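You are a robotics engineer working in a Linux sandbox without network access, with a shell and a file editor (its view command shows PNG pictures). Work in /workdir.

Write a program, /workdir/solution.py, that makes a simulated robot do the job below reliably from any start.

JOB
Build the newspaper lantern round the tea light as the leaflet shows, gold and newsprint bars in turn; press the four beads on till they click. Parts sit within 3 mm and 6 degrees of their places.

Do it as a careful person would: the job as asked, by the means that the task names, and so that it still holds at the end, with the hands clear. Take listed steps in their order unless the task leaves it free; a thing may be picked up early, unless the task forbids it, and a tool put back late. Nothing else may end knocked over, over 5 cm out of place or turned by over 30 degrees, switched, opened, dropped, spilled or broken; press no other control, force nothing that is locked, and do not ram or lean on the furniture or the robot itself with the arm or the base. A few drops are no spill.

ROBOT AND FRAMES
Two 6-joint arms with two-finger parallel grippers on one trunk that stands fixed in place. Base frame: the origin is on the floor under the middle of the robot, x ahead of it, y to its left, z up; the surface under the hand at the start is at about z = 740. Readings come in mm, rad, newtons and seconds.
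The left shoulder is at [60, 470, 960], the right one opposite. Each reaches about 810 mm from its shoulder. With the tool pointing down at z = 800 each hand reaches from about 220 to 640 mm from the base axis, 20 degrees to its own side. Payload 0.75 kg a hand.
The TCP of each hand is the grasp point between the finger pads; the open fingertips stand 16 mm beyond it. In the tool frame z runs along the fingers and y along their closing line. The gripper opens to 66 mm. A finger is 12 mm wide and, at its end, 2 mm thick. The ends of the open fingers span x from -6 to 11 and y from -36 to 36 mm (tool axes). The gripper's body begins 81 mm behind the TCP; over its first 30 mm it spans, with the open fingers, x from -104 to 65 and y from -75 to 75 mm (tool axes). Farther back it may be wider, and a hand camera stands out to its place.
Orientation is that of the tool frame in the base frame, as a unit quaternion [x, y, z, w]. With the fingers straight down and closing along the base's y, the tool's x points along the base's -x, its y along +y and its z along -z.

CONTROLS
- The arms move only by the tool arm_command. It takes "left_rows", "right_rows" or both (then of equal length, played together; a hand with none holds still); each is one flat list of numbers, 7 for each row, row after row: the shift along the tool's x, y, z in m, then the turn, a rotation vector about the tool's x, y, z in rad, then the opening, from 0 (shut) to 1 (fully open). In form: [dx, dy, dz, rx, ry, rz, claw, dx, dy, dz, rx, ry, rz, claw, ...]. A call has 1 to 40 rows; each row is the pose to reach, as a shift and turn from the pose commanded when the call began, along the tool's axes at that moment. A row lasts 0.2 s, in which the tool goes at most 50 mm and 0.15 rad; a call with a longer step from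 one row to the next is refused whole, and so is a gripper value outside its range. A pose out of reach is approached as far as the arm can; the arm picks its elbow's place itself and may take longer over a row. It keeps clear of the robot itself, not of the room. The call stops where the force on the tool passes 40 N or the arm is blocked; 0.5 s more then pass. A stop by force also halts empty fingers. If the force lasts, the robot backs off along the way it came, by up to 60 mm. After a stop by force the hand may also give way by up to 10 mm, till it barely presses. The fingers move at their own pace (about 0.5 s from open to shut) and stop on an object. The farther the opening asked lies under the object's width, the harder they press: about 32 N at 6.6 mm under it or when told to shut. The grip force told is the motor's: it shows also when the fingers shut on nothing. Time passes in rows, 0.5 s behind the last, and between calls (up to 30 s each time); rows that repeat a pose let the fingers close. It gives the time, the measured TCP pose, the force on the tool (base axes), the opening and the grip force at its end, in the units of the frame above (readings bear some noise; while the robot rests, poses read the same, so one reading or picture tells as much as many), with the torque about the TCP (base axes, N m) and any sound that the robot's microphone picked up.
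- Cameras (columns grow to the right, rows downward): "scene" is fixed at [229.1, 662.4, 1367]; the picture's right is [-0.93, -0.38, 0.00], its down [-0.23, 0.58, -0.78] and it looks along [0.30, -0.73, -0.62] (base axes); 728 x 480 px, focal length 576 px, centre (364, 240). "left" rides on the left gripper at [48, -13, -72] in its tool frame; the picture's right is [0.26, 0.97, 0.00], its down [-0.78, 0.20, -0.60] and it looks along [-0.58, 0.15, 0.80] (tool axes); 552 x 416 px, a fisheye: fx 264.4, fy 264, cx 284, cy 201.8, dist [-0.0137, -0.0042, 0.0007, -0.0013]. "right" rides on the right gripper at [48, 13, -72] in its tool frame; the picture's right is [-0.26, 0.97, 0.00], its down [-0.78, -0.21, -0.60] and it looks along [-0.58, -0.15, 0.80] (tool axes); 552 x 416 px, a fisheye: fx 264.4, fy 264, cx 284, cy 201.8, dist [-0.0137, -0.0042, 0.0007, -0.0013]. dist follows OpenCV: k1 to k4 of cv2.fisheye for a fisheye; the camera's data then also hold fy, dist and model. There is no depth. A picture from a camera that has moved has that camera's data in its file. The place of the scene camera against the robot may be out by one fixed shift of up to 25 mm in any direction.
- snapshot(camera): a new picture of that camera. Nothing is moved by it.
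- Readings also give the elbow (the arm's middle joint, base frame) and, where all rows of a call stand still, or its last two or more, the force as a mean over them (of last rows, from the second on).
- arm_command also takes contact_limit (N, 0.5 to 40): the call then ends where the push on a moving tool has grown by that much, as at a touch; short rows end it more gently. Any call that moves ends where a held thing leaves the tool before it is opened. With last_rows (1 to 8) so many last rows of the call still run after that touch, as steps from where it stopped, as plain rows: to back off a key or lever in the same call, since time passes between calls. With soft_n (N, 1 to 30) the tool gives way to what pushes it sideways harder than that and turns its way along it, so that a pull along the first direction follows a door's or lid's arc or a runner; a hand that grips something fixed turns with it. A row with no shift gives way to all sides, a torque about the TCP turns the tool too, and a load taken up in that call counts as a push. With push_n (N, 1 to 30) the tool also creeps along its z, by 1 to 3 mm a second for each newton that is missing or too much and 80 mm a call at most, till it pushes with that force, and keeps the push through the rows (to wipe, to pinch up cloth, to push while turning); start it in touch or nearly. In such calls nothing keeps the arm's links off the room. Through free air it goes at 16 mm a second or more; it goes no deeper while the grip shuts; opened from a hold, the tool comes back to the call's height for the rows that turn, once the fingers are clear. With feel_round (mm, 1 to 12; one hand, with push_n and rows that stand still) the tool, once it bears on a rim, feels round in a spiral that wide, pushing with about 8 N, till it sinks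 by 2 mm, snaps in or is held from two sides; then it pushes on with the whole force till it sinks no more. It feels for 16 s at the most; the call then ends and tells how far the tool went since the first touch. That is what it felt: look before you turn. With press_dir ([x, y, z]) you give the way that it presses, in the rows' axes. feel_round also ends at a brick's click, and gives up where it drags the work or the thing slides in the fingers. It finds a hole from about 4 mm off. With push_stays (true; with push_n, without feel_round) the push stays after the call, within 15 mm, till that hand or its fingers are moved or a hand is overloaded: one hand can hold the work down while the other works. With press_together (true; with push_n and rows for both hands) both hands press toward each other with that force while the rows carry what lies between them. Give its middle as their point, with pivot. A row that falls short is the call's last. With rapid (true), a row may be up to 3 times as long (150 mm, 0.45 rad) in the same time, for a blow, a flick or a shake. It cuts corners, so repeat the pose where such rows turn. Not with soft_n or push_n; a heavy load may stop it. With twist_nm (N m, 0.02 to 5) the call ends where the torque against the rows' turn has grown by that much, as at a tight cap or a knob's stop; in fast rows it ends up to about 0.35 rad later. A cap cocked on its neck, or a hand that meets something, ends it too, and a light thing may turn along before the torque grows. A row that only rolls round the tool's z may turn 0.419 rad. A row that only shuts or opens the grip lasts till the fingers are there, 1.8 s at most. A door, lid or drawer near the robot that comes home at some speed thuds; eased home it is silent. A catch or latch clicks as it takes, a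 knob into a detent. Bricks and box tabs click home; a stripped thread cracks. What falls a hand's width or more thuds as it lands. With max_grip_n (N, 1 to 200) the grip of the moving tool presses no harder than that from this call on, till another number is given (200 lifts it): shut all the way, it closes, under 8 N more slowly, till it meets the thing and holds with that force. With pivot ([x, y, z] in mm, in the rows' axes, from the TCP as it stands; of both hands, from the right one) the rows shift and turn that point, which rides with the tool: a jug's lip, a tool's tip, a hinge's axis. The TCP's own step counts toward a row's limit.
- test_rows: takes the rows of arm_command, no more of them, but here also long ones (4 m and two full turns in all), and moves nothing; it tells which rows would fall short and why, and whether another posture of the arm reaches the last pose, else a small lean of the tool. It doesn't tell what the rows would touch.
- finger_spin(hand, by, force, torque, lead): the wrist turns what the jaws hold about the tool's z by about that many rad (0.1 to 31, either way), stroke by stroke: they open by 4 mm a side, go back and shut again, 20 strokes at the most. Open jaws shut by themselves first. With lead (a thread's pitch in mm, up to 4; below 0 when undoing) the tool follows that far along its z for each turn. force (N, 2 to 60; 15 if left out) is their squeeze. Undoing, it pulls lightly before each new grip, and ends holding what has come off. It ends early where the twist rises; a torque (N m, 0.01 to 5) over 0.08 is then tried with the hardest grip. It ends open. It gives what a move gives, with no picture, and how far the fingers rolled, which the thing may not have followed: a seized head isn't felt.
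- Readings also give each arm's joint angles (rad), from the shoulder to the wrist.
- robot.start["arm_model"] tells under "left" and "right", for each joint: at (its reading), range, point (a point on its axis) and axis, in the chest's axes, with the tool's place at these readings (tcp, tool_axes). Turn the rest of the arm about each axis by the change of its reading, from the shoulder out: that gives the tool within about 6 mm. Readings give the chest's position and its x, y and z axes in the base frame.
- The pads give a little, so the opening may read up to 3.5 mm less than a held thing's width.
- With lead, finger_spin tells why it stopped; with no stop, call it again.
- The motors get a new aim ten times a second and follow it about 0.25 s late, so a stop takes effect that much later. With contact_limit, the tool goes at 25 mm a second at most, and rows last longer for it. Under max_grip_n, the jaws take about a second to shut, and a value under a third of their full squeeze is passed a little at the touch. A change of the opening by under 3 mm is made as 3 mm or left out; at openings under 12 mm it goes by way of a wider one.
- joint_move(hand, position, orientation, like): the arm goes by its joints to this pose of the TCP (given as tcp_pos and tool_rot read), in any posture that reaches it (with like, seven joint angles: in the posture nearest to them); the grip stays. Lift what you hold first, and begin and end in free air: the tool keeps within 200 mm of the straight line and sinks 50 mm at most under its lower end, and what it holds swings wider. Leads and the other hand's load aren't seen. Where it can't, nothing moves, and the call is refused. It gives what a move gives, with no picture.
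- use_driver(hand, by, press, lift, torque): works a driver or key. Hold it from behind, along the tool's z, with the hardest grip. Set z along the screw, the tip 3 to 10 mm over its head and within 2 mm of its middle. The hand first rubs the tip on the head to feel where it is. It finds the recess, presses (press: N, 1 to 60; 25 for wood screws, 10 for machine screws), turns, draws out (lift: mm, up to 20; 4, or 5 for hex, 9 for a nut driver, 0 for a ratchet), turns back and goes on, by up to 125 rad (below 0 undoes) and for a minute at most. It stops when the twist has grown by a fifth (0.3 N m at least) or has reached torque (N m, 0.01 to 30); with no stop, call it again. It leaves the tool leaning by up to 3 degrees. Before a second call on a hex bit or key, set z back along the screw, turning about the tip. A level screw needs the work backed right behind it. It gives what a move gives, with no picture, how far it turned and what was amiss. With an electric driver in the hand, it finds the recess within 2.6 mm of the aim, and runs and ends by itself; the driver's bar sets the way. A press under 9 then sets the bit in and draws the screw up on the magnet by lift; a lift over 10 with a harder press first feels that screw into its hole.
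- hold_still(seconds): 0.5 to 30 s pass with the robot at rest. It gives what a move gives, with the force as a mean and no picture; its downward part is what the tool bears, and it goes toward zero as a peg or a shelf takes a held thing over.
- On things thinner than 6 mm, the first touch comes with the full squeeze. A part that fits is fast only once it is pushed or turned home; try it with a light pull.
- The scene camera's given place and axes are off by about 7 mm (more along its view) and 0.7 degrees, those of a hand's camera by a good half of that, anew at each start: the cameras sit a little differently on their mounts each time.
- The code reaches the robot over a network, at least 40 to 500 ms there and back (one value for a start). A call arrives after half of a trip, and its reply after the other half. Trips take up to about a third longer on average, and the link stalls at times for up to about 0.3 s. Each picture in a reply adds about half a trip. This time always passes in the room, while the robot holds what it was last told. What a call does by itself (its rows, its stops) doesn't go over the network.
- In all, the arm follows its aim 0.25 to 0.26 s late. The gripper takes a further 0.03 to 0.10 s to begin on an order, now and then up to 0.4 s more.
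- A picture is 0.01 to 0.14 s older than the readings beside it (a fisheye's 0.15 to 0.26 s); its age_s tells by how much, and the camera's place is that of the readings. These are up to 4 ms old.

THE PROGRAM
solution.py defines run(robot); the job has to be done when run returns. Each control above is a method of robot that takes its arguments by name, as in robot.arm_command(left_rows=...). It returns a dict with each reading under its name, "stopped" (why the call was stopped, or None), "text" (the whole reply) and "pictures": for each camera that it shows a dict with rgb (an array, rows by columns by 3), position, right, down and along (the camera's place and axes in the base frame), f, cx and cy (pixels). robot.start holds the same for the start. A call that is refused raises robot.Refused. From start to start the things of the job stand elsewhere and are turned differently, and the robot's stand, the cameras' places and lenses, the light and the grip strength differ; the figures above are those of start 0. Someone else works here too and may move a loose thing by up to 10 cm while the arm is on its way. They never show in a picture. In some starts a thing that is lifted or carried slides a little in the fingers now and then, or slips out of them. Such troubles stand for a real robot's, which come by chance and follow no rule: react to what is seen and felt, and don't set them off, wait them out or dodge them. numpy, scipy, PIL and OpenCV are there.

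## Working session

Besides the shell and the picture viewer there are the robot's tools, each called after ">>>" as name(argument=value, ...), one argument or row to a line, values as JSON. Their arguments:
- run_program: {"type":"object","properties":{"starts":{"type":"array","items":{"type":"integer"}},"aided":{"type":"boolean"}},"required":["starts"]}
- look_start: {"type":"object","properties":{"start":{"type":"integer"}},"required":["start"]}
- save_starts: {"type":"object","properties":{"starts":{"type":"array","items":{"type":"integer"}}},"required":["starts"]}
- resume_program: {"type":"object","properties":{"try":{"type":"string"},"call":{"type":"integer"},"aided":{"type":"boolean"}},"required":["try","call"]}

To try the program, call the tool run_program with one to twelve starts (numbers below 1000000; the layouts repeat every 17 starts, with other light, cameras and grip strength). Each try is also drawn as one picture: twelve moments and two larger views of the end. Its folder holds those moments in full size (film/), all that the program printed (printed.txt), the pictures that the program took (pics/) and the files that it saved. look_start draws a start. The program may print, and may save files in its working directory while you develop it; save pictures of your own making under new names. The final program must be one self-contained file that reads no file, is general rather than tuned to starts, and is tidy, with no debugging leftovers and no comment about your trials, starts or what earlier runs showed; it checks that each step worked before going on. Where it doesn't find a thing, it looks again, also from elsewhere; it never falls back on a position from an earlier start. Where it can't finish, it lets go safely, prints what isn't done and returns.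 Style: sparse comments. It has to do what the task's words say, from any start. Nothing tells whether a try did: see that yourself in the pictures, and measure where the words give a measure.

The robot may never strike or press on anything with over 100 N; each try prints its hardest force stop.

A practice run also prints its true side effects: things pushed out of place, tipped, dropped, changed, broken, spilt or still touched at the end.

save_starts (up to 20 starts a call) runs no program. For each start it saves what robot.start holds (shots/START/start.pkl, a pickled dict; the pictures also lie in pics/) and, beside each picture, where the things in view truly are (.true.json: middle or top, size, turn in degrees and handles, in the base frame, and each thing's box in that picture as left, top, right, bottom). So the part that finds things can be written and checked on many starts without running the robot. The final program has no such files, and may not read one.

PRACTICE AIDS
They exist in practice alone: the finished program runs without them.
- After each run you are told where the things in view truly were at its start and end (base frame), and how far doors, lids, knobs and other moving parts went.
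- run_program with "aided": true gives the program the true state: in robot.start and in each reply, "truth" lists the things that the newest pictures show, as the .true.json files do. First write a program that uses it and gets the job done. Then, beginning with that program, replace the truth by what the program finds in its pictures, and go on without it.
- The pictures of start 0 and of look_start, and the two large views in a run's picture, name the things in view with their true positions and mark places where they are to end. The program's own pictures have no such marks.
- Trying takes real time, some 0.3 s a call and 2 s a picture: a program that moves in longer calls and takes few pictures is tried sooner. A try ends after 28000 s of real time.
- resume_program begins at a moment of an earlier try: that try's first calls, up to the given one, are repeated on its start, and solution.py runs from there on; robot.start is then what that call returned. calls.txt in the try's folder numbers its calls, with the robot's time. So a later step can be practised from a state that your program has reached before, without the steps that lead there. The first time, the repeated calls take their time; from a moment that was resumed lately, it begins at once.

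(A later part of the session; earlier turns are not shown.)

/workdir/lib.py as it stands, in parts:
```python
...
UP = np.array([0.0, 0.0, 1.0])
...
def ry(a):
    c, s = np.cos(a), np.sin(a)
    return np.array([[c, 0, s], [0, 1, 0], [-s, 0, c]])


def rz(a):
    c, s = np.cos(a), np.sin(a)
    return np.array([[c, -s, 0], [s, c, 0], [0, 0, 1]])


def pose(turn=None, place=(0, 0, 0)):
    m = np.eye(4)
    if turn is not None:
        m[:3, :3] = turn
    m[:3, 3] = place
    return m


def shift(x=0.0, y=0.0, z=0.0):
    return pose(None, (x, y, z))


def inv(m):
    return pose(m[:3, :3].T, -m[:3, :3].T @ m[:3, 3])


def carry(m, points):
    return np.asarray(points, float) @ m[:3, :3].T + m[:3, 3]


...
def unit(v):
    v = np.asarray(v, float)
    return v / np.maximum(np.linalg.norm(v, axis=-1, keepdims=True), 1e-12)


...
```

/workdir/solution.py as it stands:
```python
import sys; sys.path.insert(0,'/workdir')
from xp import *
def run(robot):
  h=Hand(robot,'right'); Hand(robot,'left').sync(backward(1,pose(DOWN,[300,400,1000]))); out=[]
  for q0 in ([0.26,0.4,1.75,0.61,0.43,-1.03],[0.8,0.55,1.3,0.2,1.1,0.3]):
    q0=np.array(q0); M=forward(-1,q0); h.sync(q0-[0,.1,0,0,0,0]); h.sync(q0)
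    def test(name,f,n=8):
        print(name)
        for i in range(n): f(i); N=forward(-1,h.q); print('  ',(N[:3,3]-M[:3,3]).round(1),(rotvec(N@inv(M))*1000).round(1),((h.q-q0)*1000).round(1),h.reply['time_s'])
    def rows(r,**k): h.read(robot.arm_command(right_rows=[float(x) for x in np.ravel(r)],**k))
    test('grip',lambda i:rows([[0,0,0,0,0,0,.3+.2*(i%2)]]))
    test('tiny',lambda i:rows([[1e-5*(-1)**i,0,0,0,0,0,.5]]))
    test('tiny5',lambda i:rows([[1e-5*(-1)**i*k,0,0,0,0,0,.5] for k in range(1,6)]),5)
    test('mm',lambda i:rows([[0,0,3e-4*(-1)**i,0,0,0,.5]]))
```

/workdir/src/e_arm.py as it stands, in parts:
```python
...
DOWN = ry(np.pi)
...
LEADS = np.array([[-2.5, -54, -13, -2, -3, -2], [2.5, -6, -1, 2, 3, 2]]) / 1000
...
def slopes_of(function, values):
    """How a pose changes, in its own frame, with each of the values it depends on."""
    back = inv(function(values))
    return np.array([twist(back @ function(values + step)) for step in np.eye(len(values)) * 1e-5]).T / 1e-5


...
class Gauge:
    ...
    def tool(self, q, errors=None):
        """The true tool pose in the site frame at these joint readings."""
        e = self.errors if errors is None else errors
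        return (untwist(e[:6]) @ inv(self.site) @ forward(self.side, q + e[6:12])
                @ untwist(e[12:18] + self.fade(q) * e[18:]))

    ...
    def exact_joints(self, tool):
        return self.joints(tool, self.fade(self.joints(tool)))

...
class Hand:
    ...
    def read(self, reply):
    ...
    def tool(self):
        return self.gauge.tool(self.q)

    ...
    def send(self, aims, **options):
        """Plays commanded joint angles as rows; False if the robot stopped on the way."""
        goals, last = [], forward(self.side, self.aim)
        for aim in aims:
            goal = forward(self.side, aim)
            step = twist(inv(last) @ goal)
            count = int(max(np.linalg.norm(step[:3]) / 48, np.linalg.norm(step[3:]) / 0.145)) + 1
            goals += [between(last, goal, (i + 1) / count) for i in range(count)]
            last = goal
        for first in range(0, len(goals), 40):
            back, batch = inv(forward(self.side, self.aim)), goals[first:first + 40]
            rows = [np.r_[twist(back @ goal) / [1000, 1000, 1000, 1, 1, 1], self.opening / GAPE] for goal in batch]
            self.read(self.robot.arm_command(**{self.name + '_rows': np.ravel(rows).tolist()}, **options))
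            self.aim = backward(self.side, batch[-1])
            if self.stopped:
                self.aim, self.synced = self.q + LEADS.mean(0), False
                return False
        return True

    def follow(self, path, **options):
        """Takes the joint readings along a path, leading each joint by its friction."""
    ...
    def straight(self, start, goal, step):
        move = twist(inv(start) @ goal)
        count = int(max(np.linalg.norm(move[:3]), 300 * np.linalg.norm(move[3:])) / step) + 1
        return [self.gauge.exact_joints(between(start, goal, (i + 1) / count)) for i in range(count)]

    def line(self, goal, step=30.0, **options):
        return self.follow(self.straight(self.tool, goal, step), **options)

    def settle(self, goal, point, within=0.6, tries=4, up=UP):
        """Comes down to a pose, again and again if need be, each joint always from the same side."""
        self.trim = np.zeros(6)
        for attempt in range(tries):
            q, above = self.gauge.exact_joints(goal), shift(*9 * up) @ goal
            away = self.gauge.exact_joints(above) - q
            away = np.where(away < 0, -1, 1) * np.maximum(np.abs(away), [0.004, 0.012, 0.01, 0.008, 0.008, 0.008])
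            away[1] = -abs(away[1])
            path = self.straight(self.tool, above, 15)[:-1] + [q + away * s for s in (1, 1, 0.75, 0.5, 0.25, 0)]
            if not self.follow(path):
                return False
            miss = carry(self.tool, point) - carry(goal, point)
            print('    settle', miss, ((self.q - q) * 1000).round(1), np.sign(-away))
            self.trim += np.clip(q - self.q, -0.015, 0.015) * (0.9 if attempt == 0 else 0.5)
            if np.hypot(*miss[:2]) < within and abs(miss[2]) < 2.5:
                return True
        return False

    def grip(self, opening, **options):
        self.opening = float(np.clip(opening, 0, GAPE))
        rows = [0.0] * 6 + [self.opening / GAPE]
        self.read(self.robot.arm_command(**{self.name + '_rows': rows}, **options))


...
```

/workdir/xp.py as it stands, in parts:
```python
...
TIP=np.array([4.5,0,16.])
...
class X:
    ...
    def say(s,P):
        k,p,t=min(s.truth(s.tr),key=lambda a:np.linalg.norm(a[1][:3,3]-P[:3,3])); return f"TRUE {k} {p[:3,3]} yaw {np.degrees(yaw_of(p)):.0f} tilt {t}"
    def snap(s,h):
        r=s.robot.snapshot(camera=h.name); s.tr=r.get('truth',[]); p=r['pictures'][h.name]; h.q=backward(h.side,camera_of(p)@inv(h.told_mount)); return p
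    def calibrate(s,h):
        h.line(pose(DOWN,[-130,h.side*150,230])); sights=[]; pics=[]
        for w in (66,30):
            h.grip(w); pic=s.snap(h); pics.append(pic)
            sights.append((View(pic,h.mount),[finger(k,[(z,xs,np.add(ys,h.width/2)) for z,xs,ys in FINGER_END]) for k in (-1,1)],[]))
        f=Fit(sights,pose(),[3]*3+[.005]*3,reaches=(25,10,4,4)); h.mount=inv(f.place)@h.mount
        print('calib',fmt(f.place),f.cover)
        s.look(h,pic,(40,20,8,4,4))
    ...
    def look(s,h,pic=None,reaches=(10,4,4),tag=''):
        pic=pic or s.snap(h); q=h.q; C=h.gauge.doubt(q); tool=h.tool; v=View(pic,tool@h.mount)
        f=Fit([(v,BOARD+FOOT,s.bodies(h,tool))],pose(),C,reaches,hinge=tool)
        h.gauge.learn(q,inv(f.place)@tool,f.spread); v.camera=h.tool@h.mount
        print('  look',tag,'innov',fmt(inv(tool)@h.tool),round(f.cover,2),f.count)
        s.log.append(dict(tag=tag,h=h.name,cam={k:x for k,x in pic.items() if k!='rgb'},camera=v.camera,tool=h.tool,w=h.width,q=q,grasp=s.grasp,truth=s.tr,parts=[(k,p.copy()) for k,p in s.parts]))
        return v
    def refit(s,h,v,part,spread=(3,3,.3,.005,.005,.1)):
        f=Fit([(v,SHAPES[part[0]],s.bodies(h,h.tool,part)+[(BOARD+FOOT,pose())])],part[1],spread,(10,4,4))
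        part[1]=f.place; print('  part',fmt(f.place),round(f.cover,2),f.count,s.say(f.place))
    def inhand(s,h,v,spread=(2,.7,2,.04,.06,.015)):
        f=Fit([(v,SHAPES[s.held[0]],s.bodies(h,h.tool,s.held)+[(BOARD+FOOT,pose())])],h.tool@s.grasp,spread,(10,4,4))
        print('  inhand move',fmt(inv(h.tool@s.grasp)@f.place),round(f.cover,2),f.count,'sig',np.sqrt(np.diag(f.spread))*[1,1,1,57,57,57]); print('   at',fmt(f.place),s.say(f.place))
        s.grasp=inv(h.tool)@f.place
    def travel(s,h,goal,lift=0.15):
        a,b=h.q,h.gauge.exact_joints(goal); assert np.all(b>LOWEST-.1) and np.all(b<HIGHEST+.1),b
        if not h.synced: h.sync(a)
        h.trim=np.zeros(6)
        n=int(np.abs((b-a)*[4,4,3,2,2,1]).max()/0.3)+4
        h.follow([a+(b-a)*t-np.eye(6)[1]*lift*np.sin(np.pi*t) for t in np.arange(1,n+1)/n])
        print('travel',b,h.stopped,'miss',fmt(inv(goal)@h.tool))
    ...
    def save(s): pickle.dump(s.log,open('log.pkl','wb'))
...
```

```bash
cd /workdir && cat xp.py x_bars.py x_beads.py show.py build.py
```

```text
# helpers for aided experiments
import pickle,time
from lib import *
np.set_printoptions(precision=2,suppress=True,linewidth=200)
KIND={'gold bar':'gold','newsprint bar':'newsprint','bangle crown':'crown','battery tea light':'light','top bead':'bead'}
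TIP=np.array([4.5,0,16.])
def fmt(M): return f"{M[:3,3]} rv{np.degrees(rotvec(M))}"
class X:
    def __init__(s,robot):
        s.robot=robot; tr=robot.start['truth']
        F=[t['centre'] for t in tr if t['name']=='lantern foot'][0]; s.S=shift(F[0],F[1],752)
        s.parts=[[k,p] for k,p,_ in s.truth(tr)]
        s.hands={n:Hand(robot,n) for n in ('left','right')}; s.log=[]; s.held=None; s.grasp=None
        for h in s.hands.values():
            h.gauge=Gauge(h.side,s.S)
            h.sync(backward(h.side,pose(DOWN,[300,h.side*400,1000])))
    def truth(s,tr):
        return [(KIND[t['name']],pose(rz(np.radians(t['yaw'])),np.array(t['centre'])-s.S[:3,3]+[0,0,{'light':-18,'bead':-1}.get(KIND[t['name']],0)]),t['tilt']) for t in tr if t['name'] in KIND]
    def say(s,P):
        k,p,t=min(s.truth(s.tr),key=lambda a:np.linalg.norm(a[1][:3,3]-P[:3,3])); return f"TRUE {k} {p[:3,3]} yaw {np.degrees(yaw_of(p)):.0f} tilt {t}"
    def snap(s,h):
        r=s.robot.snapshot(camera=h.name); s.tr=r.get('truth',[]); p=r['pictures'][h.name]; h.q=backward(h.side,camera_of(p)@inv(h.told_mount)); return p
    def calibrate(s,h):
        h.line(pose(DOWN,[-130,h.side*150,230])); sights=[]; pics=[]
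        for w in (66,30):
            h.grip(w); pic=s.snap(h); pics.append(pic)
            sights.append((View(pic,h.mount),[finger(k,[(z,xs,np.add(ys,h.width/2)) for z,xs,ys in FINGER_END]) for k in (-1,1)],[]))
        f=Fit(sights,pose(),[3]*3+[.005]*3,reaches=(25,10,4,4)); h.mount=inv(f.place)@h.mount
        print('calib',fmt(f.place),f.cover)
        s.look(h,pic,(40,20,8,4,4))
    def bodies(s,h,tool,skip=None):
        b=finger_bodies(tool,h.width)+[(SHAPES[p[0]],p[1]) for p in s.parts if p is not skip and p is not s.held]
        if s.held is not None and s.held is not skip: b.append((SHAPES[s.held[0]],tool@s.grasp))
        return b+[(TABLE_TOP,pose())]
    def look(s,h,pic=None,reaches=(10,4,4),tag=''):
        pic=pic or s.snap(h); q=h.q; C=h.gauge.doubt(q); tool=h.tool; v=View(pic,tool@h.mount)
        f=Fit([(v,BOARD+FOOT,s.bodies(h,tool))],pose(),C,reaches,hinge=tool)
        h.gauge.learn(q,inv(f.place)@tool,f.spread); v.camera=h.tool@h.mount
        print('  look',tag,'innov',fmt(inv(tool)@h.tool),round(f.cover,2),f.count)
        s.log.append(dict(tag=tag,h=h.name,cam={k:x for k,x in pic.items() if k!='rgb'},camera=v.camera,tool=h.tool,w=h.width,q=q,grasp=s.grasp,truth=s.tr,parts=[(k,p.copy()) for k,p in s.parts]))
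        return v
    def refit(s,h,v,part,spread=(3,3,.3,.005,.005,.1)):
        f=Fit([(v,SHAPES[part[0]],s.bodies(h,h.tool,part)+[(BOARD+FOOT,pose())])],part[1],spread,(10,4,4))
        part[1]=f.place; print('  part',fmt(f.place),round(f.cover,2),f.count,s.say(f.place))
    def inhand(s,h,v,spread=(2,.7,2,.04,.06,.015)):
        f=Fit([(v,SHAPES[s.held[0]],s.bodies(h,h.tool,s.held)+[(BOARD+FOOT,pose())])],h.tool@s.grasp,spread,(10,4,4))
        print('  inhand move',fmt(inv(h.tool@s.grasp)@f.place),round(f.cover,2),f.count,'sig',np.sqrt(np.diag(f.spread))*[1,1,1,57,57,57]); print('   at',fmt(f.place),s.say(f.place))
        s.grasp=inv(h.tool)@f.place
    def travel(s,h,goal,lift=0.15):
        a,b=h.q,h.gauge.exact_joints(goal); assert np.all(b>LOWEST-.1) and np.all(b<HIGHEST+.1),b
        if not h.synced: h.sync(a)
        h.trim=np.zeros(6)
        n=int(np.abs((b-a)*[4,4,3,2,2,1]).max()/0.3)+4
        h.follow([a+(b-a)*t-np.eye(6)[1]*lift*np.sin(np.pi*t) for t in np.arange(1,n+1)/n])
        print('travel',b,h.stopped,'miss',fmt(inv(goal)@h.tool))
    def state(s,h,tag,goal=None):
        r=h.reply; n=h.name
        print(' ',tag,'miss',None if goal is None else (carry(h.tool,TIP)-carry(goal,TIP),np.degrees(rotvec(h.tool@inv(goal)))),'w',h.width,'F',r[n+'_wrist_force'],'g',r[n+'_grip_force'],'lead',((h.aim-h.q)*1000).round(),h.stopped,[l for l in r['text'].split('\n') if 'ound' in l or 'click' in l],r['time_s'])
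    def save(s): pickle.dump(s.log,open('log.pkl','wb'))
def grasp_of(spot,heading,tilt):
    # tool pose in the part frame
    return pose(rz(heading)@ry(tilt)@DOWN,spot)@shift(*-TIP)

def aim_camera(h,eye,target,roll):
    z=unit(np.subtract(target,eye)); x=unit(np.cross(z,UP)); return pose(np.c_[x,np.cross(z,x),z]@rz(roll),eye)@inv(h.mount)
import sys; sys.path.insert(0,'/workdir')
from xp import *
def move(x,h,part,slot,depth,tilt,off=(0,0),deep=True,heading=0):
    print('=====',part[0],depth,tilt,off)
    G=grasp_of((0,0,depth),heading,tilt)
    if part[1][0,0]<-0.2 or (abs(part[1][0,0])<0.2 and part[1][1,0]<0): part[1]=part[1]@pose(rz(np.pi))
    h.opening=20
    x.travel(h,shift(z=60)@part[1]@G); v=x.look(h,tag='hover'); x.refit(h,v,part)
    g=shift(z=16)@part[1]@G; h.settle(g,TIP,0.3)
    g=part[1]@G; h.line(g,4); x.state(h,'down',g); v=x.look(h,tag='pre'); x.refit(h,v,part)
    h.grip(0); x.state(h,'shut',g)
    x.held=part; x.grasp=inv(h.tool)@part[1]
    v=x.look(h,tag='shut'); x.inhand(h,v)
    h.line(shift(z=110)@h.tool,25); v=x.look(h,tag='lifted'); x.inhand(h,v)
    top=slot.copy(); top[2,3]=POST_TOP+7; top[:2,3]+=off
    x.travel(h,shift(z=30)@top@inv(x.grasp),0.05); v=x.look(h,tag='over'); x.inhand(h,v)
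    for i in range(2):
        g=shift(z=4)@top@inv(x.grasp)
        h.settle(g,x.grasp[:3,3],0.3)
        v=x.look(h,tag='tips'); x.inhand(h,v)
    g=shift(z=-8)@top@inv(x.grasp); h.line(g,2); x.state(h,'in',g); v=x.look(h,tag='in'); x.inhand(h,v)
    top[2,3]=slot[2,3]+1
    g=top@inv(x.grasp); h.line(g,6); x.state(h,'bottom',g); v=x.look(h,tag='bottom'); x.inhand(h,v)
    h.grip(14); x.held=None; part[1]=slot
    h.line(shift(z=100)@h.tool,15); v=x.look(h,tag='after'); x.refit(h,v,part,(2,2,5,.05,.1,.05))
    print(h.leads*1000)
def run(robot):
    x=X(robot); h=x.hands['right']; x.calibrate(h)
    def near(p): return min(x.parts,key=lambda a:np.linalg.norm(a[1][:2,3]-p))
    try:
        move(x,h,near((-95,-105)),pose(rz(np.pi/2),(-42,0,25)),-4,-0.42)
        move(x,h,near((-88,-18)),pose(rz(np.pi/2),(42,0,25)),-3,-0.7)
        move(x,h,near((-95,-155)),pose(rz(0),(0,-42,39)),0,-0.35,(0,1.5))
        move(x,h,near((-95,-255)),pose(rz(0),(0,42,39)),-4,-0.7,(2.5,0))
    finally: x.save()
import sys; sys.path.insert(0,'/workdir')
from xp import *
def pick(x,h,part,G,opening,spread,**kw):
    print('=====',part[0]); h.opening=opening
    x.travel(h,shift(z=60)@part[1]@G); v=x.look(h,tag='hover'); x.refit(h,v,part,spread)
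    g=shift(z=22)@part[1]@G; h.settle(g,TIP,0.8)
    g=part[1]@G; h.line(g,4); x.state(h,'down',g); v=x.look(h,tag='pre'); x.refit(h,v,part,spread)
    h.grip(0,**kw); x.state(h,'shut',g)
    x.held=part; x.grasp=inv(h.tool)@part[1]
    h.line(shift(z=110)@h.tool,25); v=x.look(h,tag='lifted'); x.inhand(h,v,(1.5,1.5,1.5,.03,.03,.03))
def put(x,h,o,top,spread=(1.5,1.5,1.5,.03,.03,.03)):
    x.travel(h,shift(z=20)@top@inv(x.grasp),0.05); v=x.look(h,tag='over'); x.inhand(h,v,spread); x.look(o,tag='obs')
    g=shift(z=4)@top@inv(x.grasp); h.settle(g,x.grasp[:3,3])
def leave(x,h,slot,w):
    part=x.held; h.grip(w); x.held=None; part[1]=slot
    h.line(shift(z=100)@h.tool,15); v=x.look(h,tag='after'); x.refit(h,v,part,(2,2,5,.05,.1,.05))
def run(robot):
    x=X(robot); h=x.hands['right']; o=x.hands['left']; x.calibrate(o); x.calibrate(h)
    cam=np.array([-150,230,210.]); g=pose(rz(-0.9)@ry(-0.3)@DOWN,[-120,200,140]); x.travel(o,g); x.look(o,tag='obs')
    def near(p): return min(x.parts,key=lambda a:np.linalg.norm(a[1][:2,3]-p))
    try:
        p=near((-141,53)); p[1]=pose(rz(1.0),p[1][:3,3]); pick(x,h,p,grasp_of((0,0,9),0,-0.45),50,(3,3,.3,.005,.005,.001))
        slot=pose(rz(np.pi/2),(0,0,18)); put(x,h,o,shift(z=5)@slot,(1.5,1.5,1.5,.03,.03,.001)); g=shift(z=0.5)@slot@inv(x.grasp); h.line(g,2); x.state(h,'bottom',g); leave(x,h,slot,46)
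        for k,(src,post,tilt) in enumerate([((-157,-23),(-42,-42),-0.3),((108,-141),(42,-42),-0.6),((56,-277),(-42,42),-0.55)]):
            p=near(src); p[1]=pose(rz(0.8),p[1][:3,3]); pick(x,h,p,pose(ry(tilt)@DOWN)@shift(-4.5,0,-12),28,(3,3,.3,.001,.001,.001))
            slot=pose(rz(0.8),(*post,89)); put(x,h,o,shift(z=9)@slot,(1.5,1.5,1.5,.001,.001,.001))
            for dz in (4,0):
                g=shift(z=dz)@slot@inv(x.grasp); h.line(g,2); x.state(h,'in',g)
            v=x.look(h,tag='in'); x.inhand(h,v,(1.5,1.5,1.5,.001,.001,.001))
            if k==0:
                for f in (4,8,12,16,22):
                    d=h.tool[:3,:3].T@-UP
                    h.read(robot.arm_command(right_rows=[0,0,0,0,0,0,0]*3,push_n=f,press_dir=d.tolist())); x.state(h,f'push{f}',g); print(h.reply['text'].split('left_tcp')[0])
                h.synced=False; h.aim=h.q+LEADS.mean(0)
            else:
                q=h.q.copy(); a=h.aim.copy(); J=slopes_of(lambda j:h.gauge.tool(j)@x.grasp,q)[:3]; tau=-(h.tool@x.grasp)[2,:3]@J/1000
                for f in (4,8,12,16,20,25):
                    h.send([a+tau*f/np.array([200,200,200,60,60,20])]); x.state(h,f'push{f}',g); print(h.reply['text'].split('left_tcp')[0])
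                h.send([a])
            v=x.look(h,tag='pressed'); x.inhand(h,v,(1.5,1.5,1.5,.001,.001,.001)); x.look(o,tag='obs')
            leave(x,h,slot,28)
    finally: x.save()
from dev import *
import sys
def loadlog(run):
    L=pickle.load(open(f'runs/{run}/log.pkl','rb'))
    fs=[f for f in sorted(glob.glob(f'runs/{run}/pics/*.png')) if not f.split('/')[-1].startswith('000')]
    return L,fs
if __name__=='__main__':
    L,fs=loadlog(sys.argv[1]); fs=fs[len(fs)-len(L):]
    idx=[int(a) for a in sys.argv[2:]]
    mont([cv2.imread(fs[i])[:300,60:500] for i in idx],3,'v/m.png',1.2,[f"{i} {L[i]['tag']}" for i in idx])
import glob
src=''.join(open(f).read() for f in sorted(glob.glob('/workdir/src/*.py')))
open('/workdir/lib.py','w').write(src)
```

```bash
cd /workdir && cat dev.py mont.py && ls start0/pics shots/0 shots/0/pics && cat start0/pics/000_scene.true.json 2>/dev/null | head -c 3000; ls pics runs; cat shots/0/pics/*scene*true.json | head -c 5000
```

```text
import pickle,glob,cv2,numpy as np
from mont import mont
np.set_printoptions(precision=2,suppress=True,linewidth=200)
def load(run):
    tr,out=pickle.load(open(f'runs/{run}/data.pkl','rb'))
    fs=[f for f in sorted(glob.glob(f'runs/{run}/pics/*.png')) if not f.split('/')[-1].startswith('000')]
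    for o,f in zip(out,fs):
        assert o['h'] in f
        o['cam']['rgb']=cv2.imread(f)[...,::-1].copy(); o['file']=f
    return tr,out
from lib import *
def campose(c): return pose(np.c_[c['right'],c['down'],c['along']],c['position'])
def draw(view,bodies=None,fits=(),scale=2):
    im=cv2.resize(view.rgb[...,::-1].astype('u1'),None,fx=scale,fy=scale,interpolation=cv2.INTER_CUBIC)
    def dots(P,col):
        for (x,y),c in zip((view.project(P)+0.5)*scale-0.5,col):
            if abs(x)<5000 and abs(y)<5000: cv2.circle(im,(int(round(x)),int(round(y))),1,c,-1)
    for solids,place in bodies or []:
        loc=carry(inv(place),view.camera[:3,3])
        for s in solids:
            p,_=s.outline(loc,1/70); dots(carry(place,p),[(255,0,255)]*len(p))
    for f in fits:
        if f.count: dots(f.edges[0].points,[(0,255,0) if g else (0,0,255) for g in f.good])
    return im
def calib(D,h):
    sights=[]
    for o in D:
        if o['tag']=='open' and o['h']==h:
            v=View(o['cam'],inv(o['M'])@campose(o['cam']))
            ends=[finger(s,[(z,xs,np.add(ys,o['w']/2)) for z,xs,ys in FINGER_END]) for s in (-1,1)]
            sights.append((v,ends,[]))
    f=Fit(sights,pose(),[3]*3+[.005]*3,reaches=(25,10,4,4))
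    return inv(f.place)@sights[0][0].camera, sights[0][0].camera, f
def located(run):
    tr,D=load(run); F=np.array([t['centre'] for t in tr if t['name']=='lantern foot'][0]); S=shift(F[0],F[1],752)
    mount={h:calib(D,h) for h in ('left','right')}
    for o in D:
        m,nom,_=mount[o['h']]
        o['read']=campose(o['cam'])@inv(nom); tool=inv(S)@o['read']
        v=View(o['cam'],tool@m)
        f=Fit([(v,BOARD+FOOT,finger_bodies(tool,o['w'])+[(TABLE_TOP,pose())])],pose(),[20,20,20,.1,.1,.1],reaches=(40,20,8,4,4))
        v.camera=inv(f.place)@v.camera; o['v']=v; o['fit']=f; o['tool']=inv(f.place)@tool; o['S']=S
    return tr,D,S
def rect(v,o,ex,ey,xs,ys):
    u,w=np.meshgrid(xs,ys); P=np.array(o,float)+u[...,None]*np.array(ex)+w[...,None]*np.array(ey)
    return cv2.remap(v.rgb,v.project(P).astype('f4'),None,cv2.INTER_CUBIC).clip(0,255).astype('u1')[...,::-1].copy()
def grid(im,xs,ys,d):
    for x in np.arange(np.ceil(xs.min()/d)*d,xs.max(),d):
        for y in np.arange(np.ceil(ys.min()/d)*d,ys.max(),d):
            cv2.circle(im,(int(np.argmin(abs(xs-x))),int(np.argmin(abs(ys-y)))),1,(0,0,255) if abs(x*y)>1e-6 else (255,0,0),-1)
    return im
KIND={'gold bar':'gold','newsprint bar':'newsprint','bangle crown':'crown','battery tea light':'light','top bead':'bead'}
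def true_parts(tr,S):
    out=[]
    for t in tr:
        if t['name'] in KIND:
            k=KIND[t['name']]; p=np.array(t['centre'])-S[:3,3]+[0,0,{'light':-18,'bead':-1}.get(k,0)]
            out.append((k,pose(rz(np.radians(t['yaw'])),p),t['tilt']))
    return out
import sys, cv2, numpy as np
def mont(files, cols, out, scale=1.0, labels=None):
    ims=[cv2.imread(f) if isinstance(f,str) else f for f in files]
    h=max(i.shape[0] for i in ims); w=max(i.shape[1] for i in ims)
    rows=(len(ims)+cols-1)//cols
    M=np.zeros((rows*h,cols*w,3),np.uint8)
    for k,i in enumerate(ims):
        i=i.copy()
        if labels: cv2.putText(i,str(labels[k]),(5,20),0,0.7,(0,0,255),2)
        M[k//cols*h:k//cols*h+i.shape[0],k%cols*w:k%cols*w+i.shape[1]]=i
    if scale!=1: M=cv2.resize(M,None,fx=scale,fy=scale,interpolation=cv2.INTER_AREA if scale<1 else cv2.INTER_CUBIC)
    cv2.imwrite(out,M)
if __name__=='__main__':
    mont(sys.argv[4:],int(sys.argv[2]),sys.argv[1],float(sys.argv[3]),[f.split('/')[-1][:-4] for f in sys.argv[4:]])
shots/0:
pics
start.pkl

shots/0/pics:
000_left.json
000_left.png
000_left.true.json
000_right.json
000_right.png
000_right.true.json
000_scene.json
000_scene.png
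000_scene.true.json

start0/pics:
000_left.json
000_left.png
000_right.json
000_right.png
000_scene.json
000_scene.png
pics:

runs:
002_start1
003_start0
004_start0
005_start0
006_start0
007_start0
007_start11
007_start14
008_start4
008_start9
009_start0
010_start0
011_start0
012_start0
013_start0
014_start0
015_start0
{"time_s": 0.0, "things": [{"name": "battery tea light", "centre": [367.0, 43.0, 770.0], "size": [38.0, 38.0, 36.0], "yaw": -70.0, "tilt": 0, "foot_top_z": [752.0, 788.0], "box": [419, 276, 446, 303]}, {"name": "gold bar", "centre": [474.0, 137.0, 759.0], "size": [104.0, 20.0, 14.0], "yaw": 159.0, "tilt": 0, "foot_top_z": [752.0, 766.0], "box": [313, 290, 369, 337]}, {"name": "gold bar", "centre": [420.0, -28.0, 759.0], "size": [104.0, 20.0, 14.0], "yaw": 85.0, "tilt": 0, "foot_top_z": [752.0, 766.0], "box": [396, 232, 431, 276]}, {"name": "newsprint bar", "centre": [573.0, 123.0, 759.0], "size": [104.0, 20.0, 14.0], "yaw": 114.0, "tilt": 0, "foot_top_z": [752.0, 766.0], "box": [273, 261, 291, 316]}, {"name": "newsprint bar", "centre": [413.0, -165.0, 759.0], "size": [104.0, 20.0, 14.0], "yaw": 0.0, "tilt": 0, "foot_top_z": [752.0, 766.0], "box": [414, 197, 472, 221]}, {"name": "gold bar", "centre": [413.0, 195.0, 759.0], "size": [104.0, 20.0, 14.0], "yaw": 0.0, "tilt": 0, "foot_top_z": [752.0, 766.0], "box": [327, 338, 403, 376]}, {"name": "gold bar", "centre": [413.0, -115.0, 759.0], "size": [104.0, 20.0, 14.0], "yaw": 0.0, "tilt": 0, "foot_top_z": [752.0, 766.0], "box": [405, 212, 465, 237]}, {"name": "newsprint bar", "centre": [416.0, 274.0, 757.0], "size": [104.0, 20.0, 14.0], "yaw": 139.0, "tilt": 16, "foot_top_z": [739.0, 775.0], "box": [314, 365, 360, 444]}, {"name": "newsprint bar", "centre": [413.0, -265.0, 759.0], "size": [104.0, 20.0, 14.0], "yaw":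 0.0, "tilt": 0, "foot_top_z": [752.0, 766.0], "box": [431, 170, 486, 191]}, {"name": "bangle crown", "centre": [541.0, 243.0, 756.0], "size": [104.0, 104.0, 8.0], "yaw": -94.0, "tilt": 0, "foot_top_z": [752.0, 760.0], "box": [204, 315, 311, 398]}, {"name": "top bead", "centre": [564.0, -287.0, 760.0], "size": [18.0, 18.0, 16.0], "yaw": 38.0, "tilt": 0, "foot_top_z": [752.0, 768.0], "box": [382, 154, 391, 163]}, {"name": "top bead", "centre": [351.0, -33.0, 760.0], "size": [18.0, 18.0, 16.0], "yaw": 141.0, "tilt": 0, "foot_top_z": [752.0, 768.0], "box": [451, 257, 463, 269]}, {"name": "top bead", "centre": [621.0, -203.0, 760.0], "size": [18.0, 18.0, 16.0], "yaw": -69.0, "tilt": 0, "foot_top_z": [752.0, 768.0], "box": [338, 168, 348, 177]}, {"name": "top bead", "centre": [616.0, -151.0, 760.0], "size": [18.0, 18.0, 16.0], "yaw": -47.0, "tilt": 0, "foot_top_z": [752.0, 768.0], "box": [329, 182, 339, 192]}, {"name": "lantern foot", "centre": [508.0, -10.0, 797.0], "size": [120.0, 120.0, 91.0], "yaw": -90.0, "tilt": 0, "foot_top_z": [752.0, 843.0], "box": [308, 183, 406, 282]}, {"name": "blue work board", "centre": [488.0, -10.0, 751.0], "size": [560.0, 280.0, 22.0], "yaw": -90.0, "tilt": 0, "foot_top_z": [740.0, 762.0], "box": [192, 155, 494, 427]}]}
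```

View /workdir/start0/pics/000_scene.png

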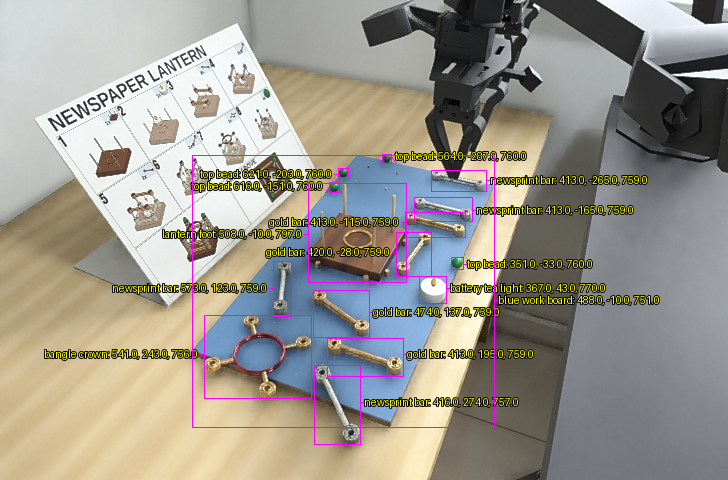

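```bash
cd /workdir && python - <<'E'
import re
s=open('src/e_arm.py').read()
s=s.replace("self.aim, self.synced = self.q + LEADS.mean(0), False","self.aim, self.synced = self.q, False")
old=s[s.index("    def settle("):s.index("    def grip(")]
new='''    def settle(self, goal, point, within=(0.6, 0.6, 2.0), tries=4, up=UP):
        """Comes down to a pose, again and again if need be, each joint always from the same side."""
        for attempt in range(tries):
            q, above = self.gauge.exact_joints(goal), shift(*9 * up) @ goal
            away = self.gauge.exact_joints(above) - q
            away = np.where(away < 0, -1, 1) * np.maximum(np.abs(away), [0.004, 0.012, 0.01, 0.008, 0.008, 0.008])
            away[1] = -abs(away[1])
            path = self.straight(self.tool, above, 15)[:-1] + [q + away * s for s in (1, 1, 0.75, 0.5, 0.25, 0)]
            if not self.follow(path):
                return False
            miss = carry(self.tool, point) - carry(goal, point)
            print('    settle', miss, ((self.q - q) * 1000).round(1), np.sign(-away))
            self.trim += self.steps_for(-np.clip(miss, -4, 4) * (0.8 if attempt == 0 else 0.5), point)
            level = unit(goal[:3, 1] * [1, 1, 0])
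            if np.all(np.abs([miss @ np.cross(level, UP), miss @ level, miss[2]]) < within):
                return True
        return False

    def slopes(self, point):
        """How a point of the tool moves, and how the tool turns, in the site's axes with each joint."""
        slopes = slopes_of(lambda q: self.gauge.tool(q) @ shift(*point), self.q)
        return np.vstack([self.tool[:3, :3] @ slopes[:3], self.tool[:3, :3] @ slopes[3:]])

    def steps_for(self, move, point):
        slopes = self.slopes(point) * np.array([1, 1, 1, 100, 100, 100])[:, None]
        return np.linalg.solve(slopes.T @ slopes + 400 * np.eye(6), slopes.T @ np.r_[move, 0, 0, 0])

'''
s=s.replace(old,new)
open('src/e_arm.py','w').write(s)
E
python build.py
cat > x_b2.py <<'E'
import sys; sys.path.insert(0,'/workdir')
from xp import *
SP=(3,3,.3,.001,.001,.001)
def tr(x,h,P):
    x.tr=h.reply.get('truth',x.tr); return x.say(P)
def trial(x,h,p,tilt,depth,off,force,inspect=None):
    print('===== tilt',tilt,'depth',depth,'off',off,'force',force)
    p[1]=pose(rz(0.8),p[1][:3,3]); G=pose(ry(tilt)@DOWN)@shift(-4.5,0,-16+depth)
    h.opening=26
    h.line(shift(z=25)@p[1]@G,10); v=x.look(h,tag='hover'); x.refit(h,v,p,SP)
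    g=p[1]@G@shift(y=off); h.settle(g,TIP,(1,0.3,1),5)
    v=x.look(h,tag='pre'); x.refit(h,v,p,SP); print('  bead in tool',carry(inv(h.tool),p[1][:3,3]))
    h.grip(0,max_grip_n=force); print('  shut w',h.width,h.reply[h.name+'_grip_force'],tr(x,h,p[1]))
    x.held=p; x.grasp=inv(h.tool)@p[1]; g=h.tool
    h.line(shift(z=20)@h.tool,10); h.read(x.robot.hold_still(seconds=3)); print('  up w',h.width,tr(x,h,p[1]))
    v=x.look(h,tag='up'); x.inhand(h,v,(1.5,1.5,1.5,.001,.001,.001))
    if inspect: inspect()
    g=pose(g[:3,:3],p[1][:3,3]+[0,0,1]-g[:3,:3]@x.grasp[:3,3]); h.settle(g,x.grasp[:3,3],(3,3,2),1); h.grip(26); x.held=None; print('  down',tr(x,h,p[1]))
def run(robot):
    x=X(robot); h=x.hands['right']; o=x.hands['left']; x.calibrate(o); x.calibrate(h)
    def near(p): return min(x.parts,key=lambda a:np.linalg.norm(a[1][:2,3]-p))
    def inspect():
        back=shift(z=40)@h.tool; h.line(back)
        P=np.array([-140,0,250.])
        x.travel(h,pose(rz(1.2)@ry(-1.2)@DOWN,P)@shift(*-x.grasp[:3,3]),0.1)
        x.travel(o,pose(rz(-1.4)@ry(-1.57)@DOWN,P+[-20,80,-50]),0.1)
        for k in range(2):
            pic=x.snap(o); x.log.append(dict(tag='insp',h='left',cam={k:v for k,v in pic.items() if k!='rgb'},camera=o.tool@o.mount,tool=o.tool,other=h.tool,grasp=x.grasp,w=h.width,truth=x.tr))
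            if k==0: o.line(o.tool@shift(z=35))
        o.line(o.tool@shift(z=-60))
        x.travel(h,back,0.1)
    try:
        p=near((56,-277)); p[1]=pose(rz(0.8),p[1][:3,3]); G=pose(ry(-.3)@DOWN)@shift(-4.5,0,-12); h.opening=26
        x.travel(h,shift(z=60)@p[1]@G); v=x.look(h,tag='hover'); x.refit(h,v,p,SP)
        h.settle(p[1]@G,TIP); h.grip(0); print(tr(x,h,p[1])); h.line(shift(z=30)@h.tool); p[1]=pose(rz(.8),(15,-200,7)); h.line(shift(z=30)@p[1]@G); h.settle(shift(z=1)@p[1]@G,TIP,(3,3,2),1); h.grip(26); print(tr(x,h,p[1]))
        trial(x,h,p,-.3,4,0,200,inspect)
        trial(x,h,p,-.3,4,0,200)
        trial(x,h,p,-.3,4,1.5,200)
        trial(x,h,p,-.3,4,0,6)
        trial(x,h,p,-.3,4,-1.5,6)
        trial(x,h,p,-.3,4,0,15)
        trial(x,h,p,-.3,0.5,0,200)
        trial(x,h,p,-.3,-1.5,0,200)
        trial(x,h,p,0,4,0,200)
        trial(x,h,p,-.6,4,0,200)
        x.travel(o,pose(rz(-1.0)@ry(-0.8)@DOWN,[-90,110,170])); x.look(o,tag='obs')
        x.travel(o,pose(rz(-1.0)@ry(-1.0)@DOWN,[-80,100,110])); x.look(o,tag='obs')
    finally: x.save()
E
cp x_b2.py solution.py
```

```text
(no output)
```

>>> run_program(
  starts=[0],
  aided=true,
)

```text
start 0: the program ran to its end; ended at 273 s after 162 calls; force stops 0; side effects: lantern board is still touched; picture: runs/016_start0/film.png
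truly, at the start (base frame, mm): battery tea light middle [367.0, 43.0, 770.0], turned -70.0 degrees; gold bar middle [474.0, 137.0, 759.0], turned 159.0 degrees; gold bar middle [420.0, -28.0, 759.0], turned 85.0 degrees; newsprint bar middle [573.0, 123.0, 759.0], turned 114.0 degrees; newsprint bar middle [413.0, -165.0, 759.0], turned 0.0 degrees; gold bar middle [413.0, 195.0, 759.0], turned 0.0 degrees; gold bar middle [413.0, -115.0, 759.0], turned 0.0 degrees; newsprint bar middle [416.0, 274.0, 757.0], turned 139.0 degrees; newsprint bar middle [413.0, -265.0, 759.0], turned 0.0 degrees; bangle crown middle [541.0, 243.0, 756.0], turned -94.0 degrees; top bead middle [564.0, -287.0, 760.0], turned 38.0 degrees; top bead middle [351.0, -33.0, 760.0], turned 141.0 degrees; top bead middle [621.0, -203.0, 760.0], turned -69.0 degrees; top bead middle [616.0, -151.0, 760.0], turned -47.0 degrees; lantern foot middle [508.0, -10.0, 797.0], turned -90.0 degrees; blue work board middle [488.0, -10.0, 751.0], turned -90.0 degrees
truly, at the end (base frame, mm): battery tea light middle [367.0, 43.0, 770.0], turned -70.0 degrees; gold bar middle [474.0, 137.0, 759.0], turned 159.0 degrees; gold bar middle [420.0, -28.0, 759.0], turned 85.0 degrees; newsprint bar middle [573.0, 123.0, 759.0], turned 114.0 degrees; newsprint bar middle [413.0, -165.0, 759.0], turned 0.0 degrees; gold bar middle [413.0, 195.0, 759.0], turned 0.0 degrees; gold bar middle [413.0, -115.0, 759.0], turned 0.0 degrees; newsprint bar middle [416.0, 275.0, 757.0], turned 139.0 degrees; newsprint bar middle [413.0, -265.0, 759.0], turned 0.0 degrees; bangle crown middle [541.0, 243.0, 756.0], turned -94.0 degrees; top bead middle [519.0, -208.0, 760.0], turned 39.0 degrees; top bead middle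 [351.0, -33.0, 760.0], turned 141.0 degrees; top bead middle [621.0, -203.0, 760.0], turned -69.0 degrees; top bead middle [616.0, -151.0, 760.0], turned -47.0 degrees; lantern foot middle [508.0, -10.0, 797.0], turned -90.0 degrees; blue work board middle [488.0, -10.0, 751.0], turned -90.0 degrees
 -0.6  2.1  0.2 -5.5 -1.7] [ 1.  1.  1.  1. -1.  1.]
  look pre innov [ 0.08 -0.05 -0.1 ] rv[ 0.02  0.01 -0.  ] 0.99 78
  part [  12.47 -200.25    5.69] rv[-0.    0.   45.84] 1.0 37 TRUE bead [  12. -200.    7.] yaw 39 tilt 0
  bead in tool [ 4.65 -0.27 11.85]
  shut w 16.7 32.5 TRUE bead [  11. -200.    7.] yaw 39 tilt 0
  up w 16.7 TRUE bead [  13. -198.   31.] yaw 39 tilt 1
  look up innov [-0.13  0.06  0.57] rv[ 0.03  0.01 -0.01] 0.94 99
  inhand move [-0.05 -0.55 -0.07] rv[0. 0. 0.] 1.0 27 sig [0.41 0.21 0.78 0.06 0.06 0.06]
   at [  14.14 -198.17   30.08] rv[ 0.07 -0.56 45.96] TRUE bead [  13. -198.   31.] yaw 39 tilt 1
    settle [-0.5   0.38 -0.8 ] [ 1.8  0.   3.  -1.8 -4.1  2.5] [ 1.  1.  1.  1. -1. -1.]
  down TRUE bead [  11. -200.    7.] yaw 39 tilt 0
===== tilt -0.6 depth 4 off 0 force 200
  look hover innov [-0.57  0.55  0.41] rv[-0.14 -0.14 -0.03] 0.91 81
  part [  12.35 -198.75    5.63] rv[-0.    0.   45.84] 1.0 27 TRUE bead [  11. -200.    7.] yaw 39 tilt 0
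    settle [0.8  0.38 1.32] [-1.2 -1.4 -2.9 -7.4  4.1  1.7] [ 1.  1. -1.  1. -1. -1.]
    settle [ 0.75 -0.31  1.34] [ -2.1  -2.2  -2.2 -14.4   4.1  18.8] [ 1.  1. -1.  1. -1. -1.]
    settle [ 0.05 -0.59  1.38] [-1.9 -4.   2.6  4.6  1.7 -4.4] [ 1.  1. -1.  1. -1. -1.]
    settle [ 0.17 -0.56  1.29] [  0.1  -3.7  -0.6 -32.6   0.3  32.5] [ 1.  1. -1.  1. -1. -1.]
    settle [ 0.38 -0.34  1.34] [ -1.3  -2.9  -1.4 -20.6   3.4  23.5] [ 1.  1. -1.  1. -1. -1.]
  look pre innov [ 0.45 -0.05 -0.  ] rv[ 0.02  0.09 -0.  ] 0.95 63
  part [  13.87 -198.25    5.71] rv[-0.    0.   45.84] 1.0 28 TRUE bead [  11. -200.    7.] yaw 39 tilt 0
  bead in tool [ 4.11 -0.49 13.78]
  shut w 16.3 31.9 TRUE bead [  11. -200.    9.] yaw 39 tilt 7
  up w 16.3 TRUE bead [  12. -199.   32.] yaw 39 tilt 7
  look up innov [-0.35  0.14  0.06] rv[-0.02 -0.08  0.01] 0.88 89
  inhand move [ 0.34 -0.77  2.12] rv[-0.  0.  0.] 1.0 22 sig [1.09 0.24 0.61 0.06 0.06 0.06]
   at [  14.94 -196.77   30.96] rv[-0.09 -0.25 46.11] TRUE bead [  12. -199.   32.] yaw 39 tilt 7
    settle [0.66 1.39 1.22] [ 1.6 -0.7 -2.7  1.8  0.5 -2.2] [ 1.  1. -1.  1. -1. -1.]
  down TRUE bead [  11. -198.    7.] yaw 39 tilt 0
travel [ 0.72  0.25  1.95  0.94  0.25 -1.06] None miss [-0.29 -2.01 -1.21] rv[ 0.37 -0.34  0.13]
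  look obs innov [-2.57 -2.48  2.69] rv[ 0.87  0.02 -0.09] 0.95 229
travel [ 0.7   0.43  2.06  2.53  0.38 -2.68] None miss [-2.33  0.21  0.17] rv[-0.15 -0.32  0.15]
  look obs innov [-0.16 -0.57 -0.11] rv[-0.02  0.11  0.03] 0.92 190
```

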